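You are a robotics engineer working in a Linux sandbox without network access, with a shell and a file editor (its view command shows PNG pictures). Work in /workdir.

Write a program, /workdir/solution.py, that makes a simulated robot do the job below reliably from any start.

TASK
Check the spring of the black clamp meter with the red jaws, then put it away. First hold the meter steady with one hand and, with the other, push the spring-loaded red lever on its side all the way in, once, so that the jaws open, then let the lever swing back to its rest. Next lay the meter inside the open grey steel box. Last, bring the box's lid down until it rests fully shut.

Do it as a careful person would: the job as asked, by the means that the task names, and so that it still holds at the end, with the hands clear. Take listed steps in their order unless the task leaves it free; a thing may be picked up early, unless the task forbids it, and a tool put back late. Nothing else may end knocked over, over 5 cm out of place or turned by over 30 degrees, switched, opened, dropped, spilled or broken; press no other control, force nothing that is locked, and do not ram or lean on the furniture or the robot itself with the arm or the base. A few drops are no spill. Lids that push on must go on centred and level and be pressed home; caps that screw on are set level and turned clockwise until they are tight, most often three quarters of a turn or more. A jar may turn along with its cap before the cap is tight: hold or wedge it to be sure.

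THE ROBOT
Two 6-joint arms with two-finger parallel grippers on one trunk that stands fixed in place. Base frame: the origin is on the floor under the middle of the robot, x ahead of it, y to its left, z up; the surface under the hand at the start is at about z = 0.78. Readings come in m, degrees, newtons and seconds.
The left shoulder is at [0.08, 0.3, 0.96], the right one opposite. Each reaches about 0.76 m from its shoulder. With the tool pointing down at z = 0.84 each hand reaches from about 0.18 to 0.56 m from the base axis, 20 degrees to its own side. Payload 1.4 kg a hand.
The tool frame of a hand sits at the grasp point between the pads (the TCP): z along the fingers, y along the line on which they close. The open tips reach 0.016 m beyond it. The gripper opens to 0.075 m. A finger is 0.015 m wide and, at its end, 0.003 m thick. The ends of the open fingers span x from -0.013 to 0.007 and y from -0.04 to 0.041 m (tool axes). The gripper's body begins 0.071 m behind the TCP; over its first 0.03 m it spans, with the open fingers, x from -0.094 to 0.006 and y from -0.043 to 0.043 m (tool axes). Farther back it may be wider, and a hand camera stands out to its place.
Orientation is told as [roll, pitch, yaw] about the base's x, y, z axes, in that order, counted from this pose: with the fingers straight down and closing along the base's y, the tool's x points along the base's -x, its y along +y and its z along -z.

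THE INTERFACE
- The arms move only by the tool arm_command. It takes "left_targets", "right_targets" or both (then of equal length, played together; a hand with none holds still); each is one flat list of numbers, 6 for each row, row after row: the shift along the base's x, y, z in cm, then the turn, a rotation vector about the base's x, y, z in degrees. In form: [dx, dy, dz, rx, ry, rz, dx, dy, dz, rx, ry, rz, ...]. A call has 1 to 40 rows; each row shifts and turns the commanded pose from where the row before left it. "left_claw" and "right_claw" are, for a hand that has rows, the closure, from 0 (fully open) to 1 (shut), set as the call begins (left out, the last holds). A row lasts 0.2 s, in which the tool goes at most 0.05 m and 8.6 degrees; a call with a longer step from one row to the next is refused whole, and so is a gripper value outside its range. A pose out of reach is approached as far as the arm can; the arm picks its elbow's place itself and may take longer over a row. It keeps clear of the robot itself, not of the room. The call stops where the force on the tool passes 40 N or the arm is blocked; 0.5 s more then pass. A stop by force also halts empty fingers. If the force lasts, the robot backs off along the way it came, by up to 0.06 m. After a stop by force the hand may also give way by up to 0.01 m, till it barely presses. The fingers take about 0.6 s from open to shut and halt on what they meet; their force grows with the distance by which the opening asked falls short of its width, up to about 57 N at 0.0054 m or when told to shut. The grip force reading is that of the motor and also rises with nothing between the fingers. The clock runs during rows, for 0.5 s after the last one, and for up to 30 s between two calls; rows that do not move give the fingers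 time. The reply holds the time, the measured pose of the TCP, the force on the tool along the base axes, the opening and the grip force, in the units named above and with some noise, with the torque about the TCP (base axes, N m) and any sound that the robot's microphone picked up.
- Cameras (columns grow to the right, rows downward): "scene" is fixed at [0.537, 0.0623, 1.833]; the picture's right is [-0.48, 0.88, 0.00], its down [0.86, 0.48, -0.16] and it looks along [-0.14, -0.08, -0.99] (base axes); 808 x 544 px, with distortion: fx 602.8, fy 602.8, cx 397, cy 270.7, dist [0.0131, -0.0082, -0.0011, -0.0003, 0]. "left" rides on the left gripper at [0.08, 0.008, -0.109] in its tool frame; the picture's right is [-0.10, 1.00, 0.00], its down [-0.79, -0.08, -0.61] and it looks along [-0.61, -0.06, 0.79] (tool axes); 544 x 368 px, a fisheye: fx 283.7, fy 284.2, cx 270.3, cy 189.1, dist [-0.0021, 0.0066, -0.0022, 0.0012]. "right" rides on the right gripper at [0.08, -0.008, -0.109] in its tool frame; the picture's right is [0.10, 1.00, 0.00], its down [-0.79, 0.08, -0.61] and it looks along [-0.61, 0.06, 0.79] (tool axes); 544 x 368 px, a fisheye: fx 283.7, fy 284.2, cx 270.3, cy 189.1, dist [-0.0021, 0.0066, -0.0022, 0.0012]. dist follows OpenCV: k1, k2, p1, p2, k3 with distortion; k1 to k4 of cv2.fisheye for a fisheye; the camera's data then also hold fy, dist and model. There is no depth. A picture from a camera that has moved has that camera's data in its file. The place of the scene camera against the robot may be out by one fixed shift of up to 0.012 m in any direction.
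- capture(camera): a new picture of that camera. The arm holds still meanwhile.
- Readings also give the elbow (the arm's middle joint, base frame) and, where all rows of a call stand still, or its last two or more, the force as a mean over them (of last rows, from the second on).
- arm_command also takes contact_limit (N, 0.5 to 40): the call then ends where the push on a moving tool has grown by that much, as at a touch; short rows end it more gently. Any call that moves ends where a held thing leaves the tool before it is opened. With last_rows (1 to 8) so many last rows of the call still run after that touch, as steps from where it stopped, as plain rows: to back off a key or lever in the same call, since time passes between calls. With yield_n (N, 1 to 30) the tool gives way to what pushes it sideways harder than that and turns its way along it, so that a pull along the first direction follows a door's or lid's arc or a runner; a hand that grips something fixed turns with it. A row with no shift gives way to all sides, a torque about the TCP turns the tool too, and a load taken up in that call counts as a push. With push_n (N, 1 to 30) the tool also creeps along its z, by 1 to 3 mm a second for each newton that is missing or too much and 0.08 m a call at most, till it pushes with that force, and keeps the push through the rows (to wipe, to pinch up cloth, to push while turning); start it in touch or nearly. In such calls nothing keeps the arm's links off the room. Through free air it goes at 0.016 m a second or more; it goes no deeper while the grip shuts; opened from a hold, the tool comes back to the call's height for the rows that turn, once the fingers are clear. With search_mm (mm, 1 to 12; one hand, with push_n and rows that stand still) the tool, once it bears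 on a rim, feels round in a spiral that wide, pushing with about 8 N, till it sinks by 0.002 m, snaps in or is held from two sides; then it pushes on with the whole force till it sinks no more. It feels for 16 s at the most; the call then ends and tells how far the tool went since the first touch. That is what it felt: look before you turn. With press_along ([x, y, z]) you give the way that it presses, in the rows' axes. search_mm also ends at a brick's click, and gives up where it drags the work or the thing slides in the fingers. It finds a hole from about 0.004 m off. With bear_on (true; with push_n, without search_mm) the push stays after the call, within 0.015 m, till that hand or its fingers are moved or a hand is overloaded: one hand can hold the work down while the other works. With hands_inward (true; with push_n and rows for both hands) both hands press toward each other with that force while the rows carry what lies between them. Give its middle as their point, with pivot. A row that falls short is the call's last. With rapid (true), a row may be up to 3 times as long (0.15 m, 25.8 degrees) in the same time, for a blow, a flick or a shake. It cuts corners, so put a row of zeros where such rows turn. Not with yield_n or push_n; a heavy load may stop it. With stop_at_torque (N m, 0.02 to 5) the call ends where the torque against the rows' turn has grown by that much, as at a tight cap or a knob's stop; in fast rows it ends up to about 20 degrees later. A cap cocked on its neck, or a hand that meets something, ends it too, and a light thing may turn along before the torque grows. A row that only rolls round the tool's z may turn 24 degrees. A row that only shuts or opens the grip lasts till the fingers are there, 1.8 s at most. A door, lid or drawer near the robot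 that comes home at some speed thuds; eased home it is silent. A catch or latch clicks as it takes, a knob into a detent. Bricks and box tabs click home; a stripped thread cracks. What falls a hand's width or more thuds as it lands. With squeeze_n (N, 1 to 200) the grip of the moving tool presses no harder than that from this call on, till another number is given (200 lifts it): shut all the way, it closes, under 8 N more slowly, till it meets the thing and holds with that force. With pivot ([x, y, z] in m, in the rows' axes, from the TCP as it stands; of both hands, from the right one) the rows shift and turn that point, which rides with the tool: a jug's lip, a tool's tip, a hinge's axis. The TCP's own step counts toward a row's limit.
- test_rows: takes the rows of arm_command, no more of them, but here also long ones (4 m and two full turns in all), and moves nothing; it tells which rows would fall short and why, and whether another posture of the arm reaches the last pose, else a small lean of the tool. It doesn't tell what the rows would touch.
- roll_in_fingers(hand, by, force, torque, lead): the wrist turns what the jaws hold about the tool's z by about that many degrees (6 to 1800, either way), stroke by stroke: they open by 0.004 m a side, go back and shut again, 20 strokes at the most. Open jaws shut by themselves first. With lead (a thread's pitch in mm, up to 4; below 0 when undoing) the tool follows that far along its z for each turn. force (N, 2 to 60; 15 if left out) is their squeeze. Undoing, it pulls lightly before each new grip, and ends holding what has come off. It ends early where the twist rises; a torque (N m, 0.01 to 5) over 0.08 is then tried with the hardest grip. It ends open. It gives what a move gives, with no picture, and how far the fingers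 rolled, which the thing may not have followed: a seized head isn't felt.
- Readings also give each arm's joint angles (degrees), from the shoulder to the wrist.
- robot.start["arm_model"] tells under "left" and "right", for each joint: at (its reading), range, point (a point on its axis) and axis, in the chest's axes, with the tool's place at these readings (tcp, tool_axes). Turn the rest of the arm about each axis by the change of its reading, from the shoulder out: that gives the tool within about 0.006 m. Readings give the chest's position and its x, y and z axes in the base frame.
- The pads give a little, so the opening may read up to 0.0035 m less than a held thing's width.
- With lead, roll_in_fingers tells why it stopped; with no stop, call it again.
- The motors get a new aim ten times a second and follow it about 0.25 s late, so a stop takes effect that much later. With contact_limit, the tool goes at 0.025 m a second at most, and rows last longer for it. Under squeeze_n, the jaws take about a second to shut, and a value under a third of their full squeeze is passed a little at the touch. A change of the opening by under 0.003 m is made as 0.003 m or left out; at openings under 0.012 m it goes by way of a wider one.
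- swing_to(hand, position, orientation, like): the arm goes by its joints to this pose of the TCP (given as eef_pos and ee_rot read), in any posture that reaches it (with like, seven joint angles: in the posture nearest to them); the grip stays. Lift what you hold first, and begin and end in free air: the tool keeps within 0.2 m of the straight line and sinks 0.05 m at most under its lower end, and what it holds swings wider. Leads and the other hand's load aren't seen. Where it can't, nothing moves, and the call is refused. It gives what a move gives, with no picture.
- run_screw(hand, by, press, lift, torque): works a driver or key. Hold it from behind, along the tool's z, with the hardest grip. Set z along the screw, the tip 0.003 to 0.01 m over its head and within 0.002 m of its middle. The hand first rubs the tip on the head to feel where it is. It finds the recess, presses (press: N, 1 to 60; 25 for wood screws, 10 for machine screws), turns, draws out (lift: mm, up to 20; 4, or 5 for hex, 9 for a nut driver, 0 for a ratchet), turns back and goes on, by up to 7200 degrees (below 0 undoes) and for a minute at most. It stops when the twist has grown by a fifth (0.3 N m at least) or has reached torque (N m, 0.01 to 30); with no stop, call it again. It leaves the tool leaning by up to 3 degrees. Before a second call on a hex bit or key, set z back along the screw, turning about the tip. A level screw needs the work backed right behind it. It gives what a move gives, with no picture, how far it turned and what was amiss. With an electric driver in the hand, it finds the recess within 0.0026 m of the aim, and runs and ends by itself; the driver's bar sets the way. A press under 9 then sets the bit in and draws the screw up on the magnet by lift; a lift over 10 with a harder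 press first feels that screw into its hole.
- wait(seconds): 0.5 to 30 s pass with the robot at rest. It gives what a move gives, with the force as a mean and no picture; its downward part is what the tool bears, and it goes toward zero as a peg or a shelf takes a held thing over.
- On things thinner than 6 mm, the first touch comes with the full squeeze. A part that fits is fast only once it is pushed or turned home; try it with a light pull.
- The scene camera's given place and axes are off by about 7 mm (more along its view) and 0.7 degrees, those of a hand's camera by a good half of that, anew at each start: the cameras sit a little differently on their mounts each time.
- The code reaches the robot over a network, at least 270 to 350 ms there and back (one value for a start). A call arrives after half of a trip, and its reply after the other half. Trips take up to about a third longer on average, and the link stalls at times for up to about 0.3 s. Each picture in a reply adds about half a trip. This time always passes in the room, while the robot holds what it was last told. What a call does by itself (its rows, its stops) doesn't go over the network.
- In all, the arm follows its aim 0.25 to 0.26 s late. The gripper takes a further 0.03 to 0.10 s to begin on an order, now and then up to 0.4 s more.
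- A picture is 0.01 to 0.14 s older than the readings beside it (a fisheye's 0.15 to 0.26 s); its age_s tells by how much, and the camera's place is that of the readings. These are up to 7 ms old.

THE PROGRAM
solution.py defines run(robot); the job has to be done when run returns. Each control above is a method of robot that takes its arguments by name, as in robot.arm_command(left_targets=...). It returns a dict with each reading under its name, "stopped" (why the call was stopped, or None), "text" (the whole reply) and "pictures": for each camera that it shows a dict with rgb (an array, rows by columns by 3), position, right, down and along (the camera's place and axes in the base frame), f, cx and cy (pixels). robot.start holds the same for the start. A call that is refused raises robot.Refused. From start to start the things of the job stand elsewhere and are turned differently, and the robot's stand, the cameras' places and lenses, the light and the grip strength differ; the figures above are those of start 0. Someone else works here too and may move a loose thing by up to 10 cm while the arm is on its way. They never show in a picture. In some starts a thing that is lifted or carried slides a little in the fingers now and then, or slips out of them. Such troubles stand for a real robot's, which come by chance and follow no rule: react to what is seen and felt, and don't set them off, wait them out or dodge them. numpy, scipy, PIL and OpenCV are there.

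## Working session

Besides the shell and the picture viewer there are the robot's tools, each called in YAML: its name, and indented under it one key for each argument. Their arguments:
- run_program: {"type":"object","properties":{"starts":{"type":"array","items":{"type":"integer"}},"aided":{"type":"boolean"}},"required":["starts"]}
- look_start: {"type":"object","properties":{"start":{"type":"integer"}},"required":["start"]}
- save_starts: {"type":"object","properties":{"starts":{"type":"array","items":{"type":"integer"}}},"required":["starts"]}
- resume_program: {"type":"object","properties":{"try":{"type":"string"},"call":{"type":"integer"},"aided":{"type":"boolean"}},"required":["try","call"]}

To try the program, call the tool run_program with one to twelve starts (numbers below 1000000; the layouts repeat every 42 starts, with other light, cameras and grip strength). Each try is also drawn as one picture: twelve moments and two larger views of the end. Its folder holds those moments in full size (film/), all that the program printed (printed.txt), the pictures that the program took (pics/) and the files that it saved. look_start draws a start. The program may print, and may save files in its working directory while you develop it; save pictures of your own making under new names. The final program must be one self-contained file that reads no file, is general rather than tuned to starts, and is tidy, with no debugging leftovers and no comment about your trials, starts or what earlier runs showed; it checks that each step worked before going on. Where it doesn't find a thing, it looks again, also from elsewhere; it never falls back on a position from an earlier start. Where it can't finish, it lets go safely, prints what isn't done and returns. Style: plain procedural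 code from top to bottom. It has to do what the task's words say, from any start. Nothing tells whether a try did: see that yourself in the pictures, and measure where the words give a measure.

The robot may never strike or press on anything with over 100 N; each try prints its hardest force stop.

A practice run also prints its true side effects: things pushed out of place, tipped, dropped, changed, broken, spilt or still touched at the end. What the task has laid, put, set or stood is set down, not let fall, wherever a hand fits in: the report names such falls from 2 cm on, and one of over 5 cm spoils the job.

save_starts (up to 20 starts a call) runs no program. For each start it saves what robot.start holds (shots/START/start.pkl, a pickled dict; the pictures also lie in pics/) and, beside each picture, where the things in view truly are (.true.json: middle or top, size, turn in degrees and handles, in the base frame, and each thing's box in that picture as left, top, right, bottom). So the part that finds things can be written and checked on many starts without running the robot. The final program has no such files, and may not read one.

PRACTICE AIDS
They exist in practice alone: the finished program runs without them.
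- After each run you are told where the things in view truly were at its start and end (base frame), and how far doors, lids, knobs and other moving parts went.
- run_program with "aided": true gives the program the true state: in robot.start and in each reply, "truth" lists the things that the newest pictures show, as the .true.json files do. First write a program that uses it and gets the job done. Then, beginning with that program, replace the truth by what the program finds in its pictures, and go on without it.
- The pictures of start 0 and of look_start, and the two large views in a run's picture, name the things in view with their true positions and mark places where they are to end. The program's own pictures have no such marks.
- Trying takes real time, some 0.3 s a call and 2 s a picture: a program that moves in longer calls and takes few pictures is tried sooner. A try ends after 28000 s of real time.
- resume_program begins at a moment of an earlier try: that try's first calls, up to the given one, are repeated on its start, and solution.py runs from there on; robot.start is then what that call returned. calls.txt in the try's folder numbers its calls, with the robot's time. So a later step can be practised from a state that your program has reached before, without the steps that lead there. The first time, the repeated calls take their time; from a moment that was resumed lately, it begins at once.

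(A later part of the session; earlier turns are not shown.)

```bash
cd /workdir/dev; ls -la . parts; wc -l parts/*; cat build.py; cat debug.py
```

```text
.:
total 212
drwxr-xr-x 4 agent agent 4096 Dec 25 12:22 .
drwxr-xr-x 8 agent agent 4096 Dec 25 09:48 ..
-rw-r--r-- 1 agent agent  831 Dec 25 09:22 am.py
-rw-r--r-- 1 agent agent 2575 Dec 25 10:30 ba.py
-rw-r--r-- 1 agent agent 3567 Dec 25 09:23 base.py
-rw-r--r-- 1 agent agent 1032 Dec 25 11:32 build.py
-rw-r--r-- 1 agent agent  691 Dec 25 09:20 crop.py
-rw-r--r-- 1 agent agent 4455 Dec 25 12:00 debug.py
-rw-r--r-- 1 agent agent  399 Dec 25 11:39 ed.py
-rw-r--r-- 1 agent agent 1627 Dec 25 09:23 exp1.py
-rw-r--r-- 1 agent agent 1660 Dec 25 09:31 exp2.py
-rw-r--r-- 1 agent agent 1545 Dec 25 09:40 exp3.py
-rw-r--r-- 1 agent agent 1706 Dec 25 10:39 exp4.py
-rw-r--r-- 1 agent agent  646 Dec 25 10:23 exp5.py
-rw-r--r-- 1 agent agent  571 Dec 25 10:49 exp6.py
-rw-r--r-- 1 agent agent  751 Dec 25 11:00 exp7.py
-rw-r--r-- 1 agent agent 1282 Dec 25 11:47 exp8.py
-rw-r--r-- 1 agent agent 1208 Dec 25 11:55 exp9.py
-rw-r--r-- 1 agent agent 1845 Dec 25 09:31 expcommon.py
-rw-r--r-- 1 agent agent 1098 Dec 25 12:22 lev.py
-rw-r--r-- 1 agent agent 2796 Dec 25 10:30 lib.py
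-rw-r--r-- 1 agent agent  465 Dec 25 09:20 mont.py
drwxr-xr-x 2 agent agent 4096 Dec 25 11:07 parts
drwxr-xr-x 2 agent agent 4096 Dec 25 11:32 parts_v1
-rw-r--r-- 1 agent agent  587 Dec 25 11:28 pics.py
-rw-r--r-- 1 agent agent 1545 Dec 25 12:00 show.py
-rw-r--r-- 1 agent agent  616 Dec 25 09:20 summ.py
-rw-r--r-- 1 agent agent  294 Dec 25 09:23 t1.py
-rw-r--r-- 1 agent agent 1147 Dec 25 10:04 t10.py
-rw-r--r-- 1 agent agent 1672 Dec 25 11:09 t11.py
-rw-r--r-- 1 agent agent 1028 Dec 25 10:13 t12.py
-rw-r--r-- 1 agent agent  622 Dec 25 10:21 t13.py
-rw-r--r-- 1 agent agent  652 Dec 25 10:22 t14.py
-rw-r--r-- 1 agent agent 1008 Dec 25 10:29 t15.py
-rw-r--r-- 1 agent agent  757 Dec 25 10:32 t16.py
-rw-r--r-- 1 agent agent  431 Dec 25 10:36 t17.py
-rw-r--r-- 1 agent agent  550 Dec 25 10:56 t18.py
-rw-r--r-- 1 agent agent  678 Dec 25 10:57 t19.py
-rw-r--r-- 1 agent agent 1267 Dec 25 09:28 t2.py
-rw-r--r-- 1 agent agent  537 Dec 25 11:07 t20.py
-rw-r--r-- 1 agent agent 1324 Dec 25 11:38 t21.py
-rw-r--r-- 1 agent agent 1031 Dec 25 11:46 t22.py
-rw-r--r-- 1 agent agent  941 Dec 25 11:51 t23.py
-rw-r--r-- 1 agent agent  709 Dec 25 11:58 t24.py
-rw-r--r-- 1 agent agent 1660 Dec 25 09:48 t3.py
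-rw-r--r-- 1 agent agent 2590 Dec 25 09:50 t4.py
-rw-r--r-- 1 agent agent  870 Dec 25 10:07 t5.py
-rw-r--r-- 1 agent agent  911 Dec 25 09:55 t6.py
-rw-r--r-- 1 agent agent  495 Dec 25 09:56 t7.py
-rw-r--r-- 1 agent agent 1130 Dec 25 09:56 t8.py
-rw-r--r-- 1 agent agent 2536 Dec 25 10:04 t9.py
-rw-r--r-- 1 agent agent  495 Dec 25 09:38 tile.py

parts:
total 92
drwxr-xr-x 2 agent agent  4096 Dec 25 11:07 .
drwxr-xr-x 4 agent agent  4096 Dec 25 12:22 ..
-rw-r--r-- 1 agent agent  2395 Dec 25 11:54 10_geometry.py
-rw-r--r-- 1 agent agent  5408 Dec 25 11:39 20_arms.py
-rw-r--r-- 1 agent agent  5888 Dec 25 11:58 30_things.py
-rw-r--r-- 1 agent agent 13915 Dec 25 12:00 40_vision.py
-rw-r--r-- 1 agent agent  7022 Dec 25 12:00 50_clearance.py
-rw-r--r-- 1 agent agent  7135 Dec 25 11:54 60_meter_plans.py
-rw-r--r-- 1 agent agent  4462 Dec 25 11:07 65_lid_plans.py
-rw-r--r-- 1 agent agent 12400 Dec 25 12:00 70_robot.py
-rw-r--r-- 1 agent agent  6202 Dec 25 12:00 80_task.py
   90 parts/10_geometry.py
  108 parts/20_arms.py
  109 parts/30_things.py
  252 parts/40_vision.py
  139 parts/50_clearance.py
  127 parts/60_meter_plans.py
   80 parts/65_lid_plans.py
  283 parts/70_robot.py
  160 parts/80_task.py
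 1348 total
"""build.py [RUN:CALL] [extra files]: RUN:CALL embeds the program's state as it was before the next call"""
import glob,sys,pickle,base64
src=''.join(open(f).read() for f in sorted(glob.glob('/workdir/dev/parts/*.py')))
for f in sys.argv[1:]:
    if ':' in f:
        run,n=f.split(':');L=pickle.load(open(glob.glob(f'/workdir/runs/{run}*')[0]+'/log.pkl','rb'))
        e=[e for e in L if e['n']==int(n)+1][0]
        b=base64.b64encode(pickle.dumps((pickle.loads(e['world']),pickle.loads(e['hands']),e['shift'],e.get('done',{}),e['reading'] and {k:v for k,v in e['reading'].items() if k not in('pictures','truth','arm_model')}))).decode()
        src+=f'\nimport pickle,base64\ndef restore_state(robot):\n    w,h,s,d,r=pickle.loads(base64.b64decode({b!r}));world.update(w);done.update(d)\n    for k in h: hands[k].update(h[k])\n    link.update(robot=robot,reading=r);offsets.update(s)\n'
    else: src+='\n'+open('/workdir/dev/'+f).read()
open('/workdir/solution.py','w').write(src.rstrip()+'\n')
compile(src,'solution.py','exec')
# ================= development only
import pickle,warnings,time,traceback
warnings.simplefilter('ignore')
np.set_printoptions(precision=1,suppress=True,linewidth=200)
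LOG=[];OUT=open('trace.txt','w')
def say(*a): print(*a,file=OUT,flush=True)
def _err(A,B): return np.round(np.r_[(A[:3,3]-B[:3,3])*1000,spin_of(A@inverse(B))],1)
TRUTH={}
def _truth(r):
    for t in r.get('truth',[]):
        if t['name']=='clamp meter': TRUTH['meter']=shift(*t['centre'])@spin(0,0,t['yaw']);TRUTH['tilt']=t.get('tilt')
        if t['name']=='cash box' and 'centre' in t: TRUTH['box']=shift(*t['centre'][:2],TABLE)@spin(0,0,t['yaw']);TRUTH['btilt']=t.get('tilt')
        if t['name']=='cash box lid': TRUTH['lid']=t['now']
        if t['name']=='clamp meter jaw lever': TRUTH['lever']=t['now']
def _p(T): return '(%d %d %d y%d)'%(*np.round(1000*T[:3,3]),round(yaw_of(T)))
class Spy:
    def __init__(s,robot): s.r=robot;s.start=robot.start;s.Refused=robot.Refused;s.n=0;_truth(robot.start)
    def __getattr__(s,name):
        def f(**kw):
            state={'world':pickle.dumps(world),'hands':pickle.dumps(hands),'done':dict(done),'shift':dict(offsets),'reading':link['reading']}
            r=getattr(s.r,name)(**kw);s.n+=1;_truth(r)
            keep=dict(r,pictures={c:dict(p,rgb=cv2.imencode('.png',p['rgb'])[1]) for c,p in r.get('pictures',{}).items()})
            state['reading']={k:v for k,v in state['reading'].items() if k!='pictures'}
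            LOG.append({'n':s.n,'name':name,'kw':kw,'reply':keep,'truth':dict(TRUTH),**state})
            extra=[l for l in r['text'].split('\n') if l and not any(l.startswith(k) for k in ('t:','left_','right_','chest','left joints','right joints','pic','['))]
            if name=='capture':
                say(s.n,'cap',kw['camera'],*(('lever',TRUTH.get('lever'),'lid',TRUTH.get('lid'),'M',_p(TRUTH['meter']),TRUTH['tilt'],'B',_p(TRUTH['box']),TRUTH['btilt']) if 'meter' in TRUTH and 'box' in TRUTH else ()))
            else:
                h='left' if 'left_targets' in kw else 'right'
                say(s.n,'t%.0f'%r['t'],h[0],len(kw.get(h+'_targets',[]))//6,r['stopped'] or '',np.array(r[h+'_eef_pos'])*1000,'F',np.array(r[h+'_force']),'gap %.1f'%(1000*r[h+'_finger_gap']),' '.join(extra)[:150])
            return r
        return f
_adopt=adopt
def adopt(hand,offset,twist):
    _adopt(hand,offset,twist)
    say('  adopt',hand,'offset',1000*offset,'twist',twist,'mount %.2f'%hands[hand]['mount_match'])
_locate=locate
def locate(view,model,*a,**k):
    f=_locate(view,model,*a,**k)
    if LOG: LOG[-1].setdefault('fits',[]).append(('meter' if model is METER else 'box' if model is BOX or model is BOX_CLOSE else 'fingers',view['camera'],f))
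    return f
_best_of=best_of
def _wrap(name,after):
    inner=globals()[name]
    def f(*a,**k):
        n=len(LOG)
        try: r=inner(*a,**k)
        except Setback as e:
            say('  !!',name,e);raise
        finally:
            for e in LOG[n:] if name in('spot','survey','check_load','lever_angle','lid_angle') else []:
                for kind in('meter','box'):
                    F=[x[2] for x in e.get('fits',[]) if x[0]==kind]
                    if F:
                        b=_best_of(F);say('  fit',e['n'],kind,'%.2f/%d a%.1f mv%d n%d'%(b['match'],b['points'],b['angle'],b['moving'],len(F)))
        if after: after(r,*a)
        return r
    globals()[name]=f
def _idx(L,G): return [i for i,(g,_) in enumerate(L) if np.allclose(g,G)]
def _step(r,*a):
    if r is None: return
    m='== check %s g%s p%s %.1f'%(r[1],_idx(GRIPS,r[2]),_idx(PUSHES,r[3]),r[-1]) if r[0]=='check' else '== carry %s g%s roll%d to %s%s %.1f'%(r[1],_idx(GRIPS,r[3]),apart(r[2],r[3])[1],_p(r[4]),' BOX' if in_box(r[4]) else '',r[-1])
    say(m,'from',_p(world['meter']))
_wrap('spot',None);_wrap('survey',lambda r,*a:say('  survey missing',r,'edge %.3f'%world['edge'],*[_p(world[k]) for k in('meter','box') if world[k] is not None]))
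_wrap('check_load',lambda r,h:say('  load',_err(inverse(hands[h]['load']),np.eye(4))[:3],'tilt %.1f'%tilt_of(tool(h)@hands[h]['load'])))
_wrap('lever_angle',lambda r,h:say('  angle %.1f'%r,'pusher at',(inverse(world['meter'])@tool(OTHER[h]))[:3,3]*1000))
_wrap('lid_angle',None);_wrap('next_step',_step);_wrap('next_move',None);_wrap('stand_back',None)
_wrap('plan_lid',lambda r:say('== lid',r and (r[0],r[1][-2][:3,3]*1000,r[2:])))
_run=run
def run(robot):
    try: _run(Spy(robot))
    finally: pickle.dump(LOG,open('log.pkl','wb'))
```

```bash
cd /workdir/dev; cat parts/10_geometry* parts/20_arms* parts/30_things*
```

```text
"""Check the clamp meter's spring, lay the meter in the steel box and shut the lid."""
import re

import cv2
import numpy as np
from scipy.spatial.transform import Rotation

# ---------------------------------------------------------------- geometry
# A pose is a 4 x 4 matrix; most functions here also take stacks of poses.

UP = np.array([0.0, 0.0, 1.0])
TABLE = 0.78


def pose(R=np.eye(3), p=(0, 0, 0)):
    R, p = np.asarray(R, float), np.asarray(p, float)
    T = np.zeros(np.broadcast_shapes(R.shape[:-2], p.shape[:-1]) + (4, 4))
    T[..., :3, :3], T[..., :3, 3], T[..., 3, 3] = R, p, 1
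    return T


def vector(x, y, z):
    return np.stack(np.broadcast_arrays(x, y, z), -1).astype(float)


def shift(x, y, z):
    return pose(p=vector(x, y, z))


def spin(x, y, z):
    """The turn by a rotation vector in degrees."""
    v = vector(x, y, z)
    R = Rotation.from_rotvec(v.reshape(-1, 3), degrees=True).as_matrix()
    return pose(R.reshape(v.shape[:-1] + (3, 3)))


def spin_of(T):
    return Rotation.from_matrix(T[..., :3, :3]).as_rotvec(degrees=True)


def inverse(T):
    R = np.swapaxes(T[..., :3, :3], -1, -2)
    return pose(R, -(R @ T[..., :3, 3:])[..., 0])


def place(T, points):
    """Rows of points, carried by the pose."""
    return np.asarray(points, float) @ np.swapaxes(T[..., :3, :3], -1, -2) + T[..., None, :3, 3]


def unit(v):
    return v / (np.linalg.norm(v, axis=-1, keepdims=True) + 1e-12)


def yaw_of(T):
    return np.degrees(np.arctan2(T[1, 0], T[0, 0]))


def tilt_of(T):
    return np.degrees(np.arccos(np.clip(T[2, 2], -1, 1)))


def levelled(T, z):
    return shift(T[0, 3], T[1, 3], z) @ spin(0, 0, yaw_of(T))


def apart(A, B):
    """Distance and angle between two poses."""
    return np.linalg.norm(A[:3, 3] - B[:3, 3]), np.linalg.norm(spin_of(inverse(A) @ B))


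def near(A, B, distance, angle):
    return bool(np.all(np.less(apart(A, B), (distance, angle))))


def line(A, B, step=0.02, turn=6.0):
    """Poses on the straight way from A (left out) to B."""
    distance, angle = apart(A, B)
    n = int(np.ceil(max(distance / step, angle / turn, 1e-6)))
    s = np.arange(1, n + 1)[:, None] / n
    turns = spin(*(s * spin_of(B @ inverse(A))).T)
    return pose(turns[:, :3, :3] @ A[:3, :3], A[:3, 3] + s * (B[:3, 3] - A[:3, 3]))


def grid(*axes):
    return [a.ravel() for a in np.meshgrid(*axes, indexing="ij")]


DOWN = spin(0, 180, 0)

# ---------------------------------------------------------------- the arms

SIDE = {"left": 1.0, "right": -1.0}
OTHER = {"left": "right", "right": "left"}
UPPER_ARM, FOREARM, FOREARM_BEND = 0.264, 0.2522, 13.76
WRIST, HAND_LENGTH, HAND_OFFSET = 0.074, 0.1663, 0.044
OPEN, TIP = 0.075, 0.016
# The elbow is kept bent: a nearly straight arm reads forces that are not there.
JOINT_LOW = np.array([-120.0, -75, 38, -88, 2, -118])
JOINT_HIGH = np.array([120.0, 118, 170, 88, 178, 118])
JOINT_STIFFNESS = np.array([1.45, 1.3, 1.5, 0.23, 0.26, 0.24])  # N m for each degree
# Places are given as the scene camera sees them. Each arm lies off its readings by a shift that its camera shows.
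offsets = {hand: np.zeros(3) for hand in SIDE}


def arm_root(hand):
    return np.array([0.06, 0.3 * SIDE[hand], 0.96]) + offsets[hand]


def arm_plane(hand, azimuth):
    out = vector(np.cos(azimuth), np.sin(azimuth), 0)
    return arm_root(hand) + 0.02 * out, out, np.cross(UP, out)


def joints_for(hand, T):
    """The six joint angles that put the tool at T; a pose out of reach gives a straight elbow."""
    s, x, z = SIDE[hand], T[..., :3, 0], T[..., :3, 2]
    wrist = T[..., :3, 3] - HAND_LENGTH * z - HAND_OFFSET * x
    azimuth = np.arctan2(wrist[..., 1] - arm_root(hand)[1], wrist[..., 0] - arm_root(hand)[0])
    shoulder, out, left = arm_plane(hand, azimuth)
    swing = np.arcsin(np.clip(np.sum(z * left, -1), -1, 1))
    dip = np.arctan2(np.sum(z * out, -1), z[..., 2]) % (2 * np.pi) - np.pi / 2
    a = np.sum((wrist - shoulder) * out, -1) - WRIST * np.cos(dip)
    b = (wrist - shoulder)[..., 2] + WRIST * np.sin(dip)
    bend = np.arccos(np.clip((a * a + b * b - UPPER_ARM ** 2 - FOREARM ** 2) / (2 * UPPER_ARM * FOREARM), -1, 1))
    lean = np.arctan2(a, b) - np.arctan2(FOREARM * np.sin(bend), UPPER_ARM + FOREARM * np.cos(bend))
    below = -np.sin(dip)[..., None] * out - np.cos(dip)[..., None] * UP
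    roll = np.arctan2(np.sum(np.cross(below, x) * z, -1), np.sum(below * x, -1))
    q = np.degrees(np.stack([-s * azimuth, lean, bend, dip - lean - bend, s * swing, -s * roll], -1))
    return q + [0, 0, FOREARM_BEND, 90 - FOREARM_BEND, 90, 0]


def joint_room(q):
    return np.minimum(q - JOINT_LOW, JOINT_HIGH - q).min(-1)


def arm_at(hand, q):
    """The tool's pose for these joint angles, and balls (x, y, z, radius) that fill the arm."""
    s = SIDE[hand]
    angle = np.radians(q - np.array([0, 0, FOREARM_BEND, 90 - FOREARM_BEND, 90, 0]))[..., None]
    lean, fore, dip = (angle[..., 1:k, :].sum(-2) for k in (2, 3, 4))
    swing, roll = s * angle[..., 4, :], -s * angle[..., 5, :]
    shoulder, out, left = arm_plane(hand, -s * angle[..., 0, 0])
    elbow = shoulder + UPPER_ARM * (np.sin(lean) * out + np.cos(lean) * UP)
    fore_end = elbow + FOREARM * (np.sin(fore) * out + np.cos(fore) * UP)
    ahead, below = np.cos(dip) * out - np.sin(dip) * UP, -np.sin(dip) * out - np.cos(dip) * UP
    wrist = fore_end + WRIST * ahead
    z = np.cos(swing) * ahead + np.sin(swing) * left
    x = np.cos(roll) * below + np.sin(roll) * np.cross(z, below)
    T = pose(np.stack([x, np.cross(z, x), z], -1), wrist + HAND_LENGTH * z + HAND_OFFSET * x)
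    centres = [shoulder + k * (elbow - shoulder) for k in np.linspace(0.3, 1, 5)]
    centres += [elbow + k * (fore_end - elbow) for k in np.linspace(0.17, 1, 6)]
    centres += [wrist - 0.035 * ahead - 0.03 * below, wrist - 0.035 * below, wrist - 0.068 * below]
    centres = np.stack(centres, -2)
    radii = np.broadcast_to([0.045] * 11 + [0.037] * 3, centres.shape[:-1])
    return T, np.concatenate([centres, radii[..., None]], -1)


def straining(hand, T, force):
    """The joint angles to aim at, so that the soft arm presses with this force while its fingertips stay at T."""
    q = joints_for(hand, T)
    tips = place(arm_at(hand, q[..., None, :] + 0.01 * np.eye(7, 6))[0], [(0, 0, 0.01)])[..., 0, :]
    levers = (tips[..., :6, :] - tips[..., 6:, :]) / np.radians(0.01)
    return q + np.sum(levers * force[..., None, :], -1) / JOINT_STIFFNESS


def finger_balls(gap):
    """Balls that fill the two wedge-shaped fingers, in the tool's frame."""
    balls = []
    for z, back, thick in [(0.0145, -0.007, 0.003), (0.007, -0.014, 0.005), (0, -0.021, 0.006),
                           (-0.009, -0.029, 0.009), (-0.019, -0.038, 0.013), (-0.031, -0.052, 0.018),
                           (-0.044, -0.075, 0.025), (-0.057, -0.096, 0.031)]:
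        r = thick / 2
        for x in np.linspace(back + r, 0.007 - r, 2 + int((0.007 - back - thick) / max(thick, 0.012))):
            balls += [(x, side * (gap / 2 + r), z, r) for side in (-1, 1)]
    return np.array(balls)


PALM_BALLS = np.array([(x, y, -0.077, 0.013) for x in np.linspace(-0.084, -0.004, 5)
                       for y in np.linspace(-0.034, 0.034, 4)]
                      + [(-0.044, 0, z, 0.032) for z in (-0.11, -0.138, -0.166)] + [(-0.08, 0, -0.096, 0.02)])
CAMERA_BALLS = np.array([(x, 0, -0.117, 0.009) for x in np.linspace(-0.005, 0.06, 6)] + [(0.087, 0, -0.117, 0.024)])


def hand_balls(gap):
    return np.vstack([finger_balls(gap), PALM_BALLS, CAMERA_BALLS])


def place_balls(T, balls):
    centres = place(T, balls[:, :3])
    return np.concatenate([centres, np.broadcast_to(balls[:, 3:], centres.shape[:-1] + (1,))], -1)


def body_balls(hand, q, tool_balls):
    T, arm = arm_at(hand, q)
    return np.concatenate([place_balls(T, tool_balls), arm], -2)


# ---------------------------------------------------------------- the things
# A model holds the edges that a camera can see, the blocks that hide them and the hinge of its moving part.
# A row of edges is: point, direction, the normals of the two faces that meet there, radius, colour, moves.

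RED, BRIGHT, DARK, STEEL, ANY = range(5)
NONE = (0, 0, 0)


def edges_along(points, colour, radius=0.0, face=NONE, other_face=NONE, moves=False, step=0.003):
    rows = []
    for a, b in zip(np.array(points[:-1], float), np.array(points[1:], float)):
        n = max(1, round(np.linalg.norm(b - a) / step))
        rows += [np.r_[a + (b - a) * (k + 0.5) / n, unit(b - a), face, other_face, radius, colour, moves]
                 for k in range(n)]
    return np.array(rows)


def edges_of_body(low, high, radius, colour, moves=False, step=0.004):
    """The rounded edges round the top of a block and up its corners. Those at its foot are lost in shadow."""
    (x0, y0, z0), (x1, y1, z1) = np.add(low, radius), np.subtract(high, radius)
    corners, rows = np.array([(x0, y0, z1), (x1, y0, z1), (x1, y1, z1), (x0, y1, z1)]), []
    for a, b in zip(corners, np.roll(corners, -1, 0)):
        along = unit(b - a)
        rows += [edges_along([a, b], colour, radius, np.cross(along, UP), UP, moves, step),
                 edges_along([(a[0], a[1], z0), a], colour, radius, np.cross(along, UP), -along, moves, step)]
    return np.vstack(rows)


def edges_of_rim(low, high, z, colour, other_face=NONE, moves=False, step=0.003, corner=0.0):
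    corners = np.array([(low[0], low[1], z), (high[0], low[1], z), (high[0], high[1], z), (low[0], high[1], z)])
    rows = []
    for a, b in zip(corners, np.roll(corners, -1, 0)):
        along = unit(b - a)
        rows.append(edges_along([a + corner * along, b - corner * along], colour, 0, np.cross(along, UP), other_face,
                                moves, step))
    return np.vstack(rows)


def tube(points, radius, moves):
    end = np.array(points[-1])
    along = unit(end - points[-2])
    across = np.cross(along, UP) * radius * 0.7
    return np.vstack([edges_along(points, RED, radius, moves=moves),
                      edges_along([end - across, end + across], RED, face=along, moves=moves, step=0.002)])


# The meter's frame: origin in its middle, x toward the jaws, the lever on the side of -y.
METER_BODY = (-0.0872, -0.0298, -0.015), (0.0283, 0.0298, 0.015)
METER_DIAL = (-0.0706, -0.0207, 0.0153), (-0.0292, 0.0207, 0.0153)
JAW = np.array([(0.029, 0.0212, 0), (0.0418, 0.0251, 0), (0.0558, 0.0268, 0), (0.0688, 0.0236, 0),
                (0.0773, 0.0168, 0), (0.083, 0.0055, 0)])
LEVER = np.array([(0.0172, -0.0322, 0), (0.0131, -0.0367, 0), (-0.0116, -0.044, 0)])
JAW_RADIUS, LEVER_RADIUS, LEVER_TRAVEL = 0.0057, 0.0042, 24.0
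METER_Z = TABLE + 0.015
METER = {
    "edges": np.vstack([edges_of_body(*METER_BODY, 0.007, DARK), edges_of_rim(*METER_DIAL, 0.0153, BRIGHT),
                        tube(JAW, JAW_RADIUS, False), tube(JAW * [1, -1, 1], JAW_RADIUS, True),
                        tube(LEVER, LEVER_RADIUS, True)]),
    "blocks": [(*METER_BODY, False)],
    "hinge": ((0.0252, -0.0222, 0), (0, 0, -1)),
}

# The box's frame: origin under its middle, x along the hinge, y toward it. The lid is given shut.
# Its outer walls mirror the bench, so the rims are the edges to go by.
BOX_BASE = (-0.124, -0.083, 0), (0.124, 0.083, 0.053)
BOX_LID = (-0.124, -0.083, 0.054), (0.124, 0.083, 0.078)
LID_OPEN = 105.0


def box_edges():
    (x, y, rim), top = np.abs(BOX_LID[0]), BOX_LID[1][2]
    lid_sides = [edges_along([(side * x, -y, rim), (side * x, -y, top)], STEEL, face=(side, 0, 0), moves=True,
                             step=0.006) for side in (-1, 1)]
    lid_sides += [edges_along([(side * x, 0.004 - y, rim), (side * x, y - 0.004, rim)], STEEL, face=(side, 0, 0),
                              moves=True, step=0.006) for side in (-1, 1)]
    lid_front = [edges_along([(0.005 - x, -y, z), (x - 0.005, -y, z)], STEEL, face=(0, -1, 0),
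                             other_face=(0, 0, up), moves=True, step=0.006) for z, up in ((rim, -1), (top, 1))]
    return np.vstack([edges_of_rim(*BOX_BASE, BOX_BASE[1][2], STEEL, step=0.006, corner=0.005)] + lid_sides + lid_front)


BOX = {"edges": box_edges(), "blocks": [(*BOX_BASE, False), (*BOX_LID, True)], "hinge": ((0, 0.086, 0.054), (-1, 0, 0))}
# From a hand the box also shows against the room, where it may be the lighter or the darker.
BOX_CLOSE = dict(BOX, edges=np.vstack([
    edges_of_rim(*BOX_BASE, BOX_BASE[1][2], ANY, step=0.005, corner=0.005),
    edges_of_rim(*BOX_LID, BOX_LID[0][2], ANY, -UP, True, 0.005, 0.005),
    edges_of_body(np.subtract(BOX_LID[0], (0, 0, 0.006)), BOX_LID[1], 0.006, ANY, True, 0.005)]))

# A finger's outer edge, inner edge and end as the hand's own camera sees them, counted from its pad.
FINGER_OUTER = np.array([(0.007, 0.0027, 0.0122), (0.007, 0.0046, 0), (0.007, 0.007, -0.013),
                         (0.007, 0.0137, -0.029), (0.007, 0.0204, -0.044)])
FINGER_INNER = np.array([(0.004, 0.0001, 0.015), (-0.007, 0.0003, 0.015), (-0.02, 0.0006, 0), (-0.04, 0.0012, -0.027)])
FINGER_END = np.array([(0.007, 0.0008, 0.0143), (0.007, 0.0023, 0.0143)])


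def fingers_model(gap):
    edges = []
    for side in (-1, 1):
        outer, inner, end = ((p + [0, gap / 2, 0]) * [1, side, 1] for p in (FINGER_OUTER, FINGER_INNER, FINGER_END))
        edges += [edges_along(outer, DARK, face=(0, side, 0)), edges_along(inner, DARK, face=(0, -side, 0)),
                  edges_along(end, DARK, face=UP, step=0.0003)]
    return {"edges": np.vstack(edges), "blocks": [], "hinge": (NONE, UP)}


def hinged(model, angle):
    """The pose of the model's moving part at this angle, in the model's frame."""
    point, axis = model["hinge"]
    return shift(*point) @ spin(*(np.multiply(angle, a) for a in axis)) @ inverse(shift(*point))
```

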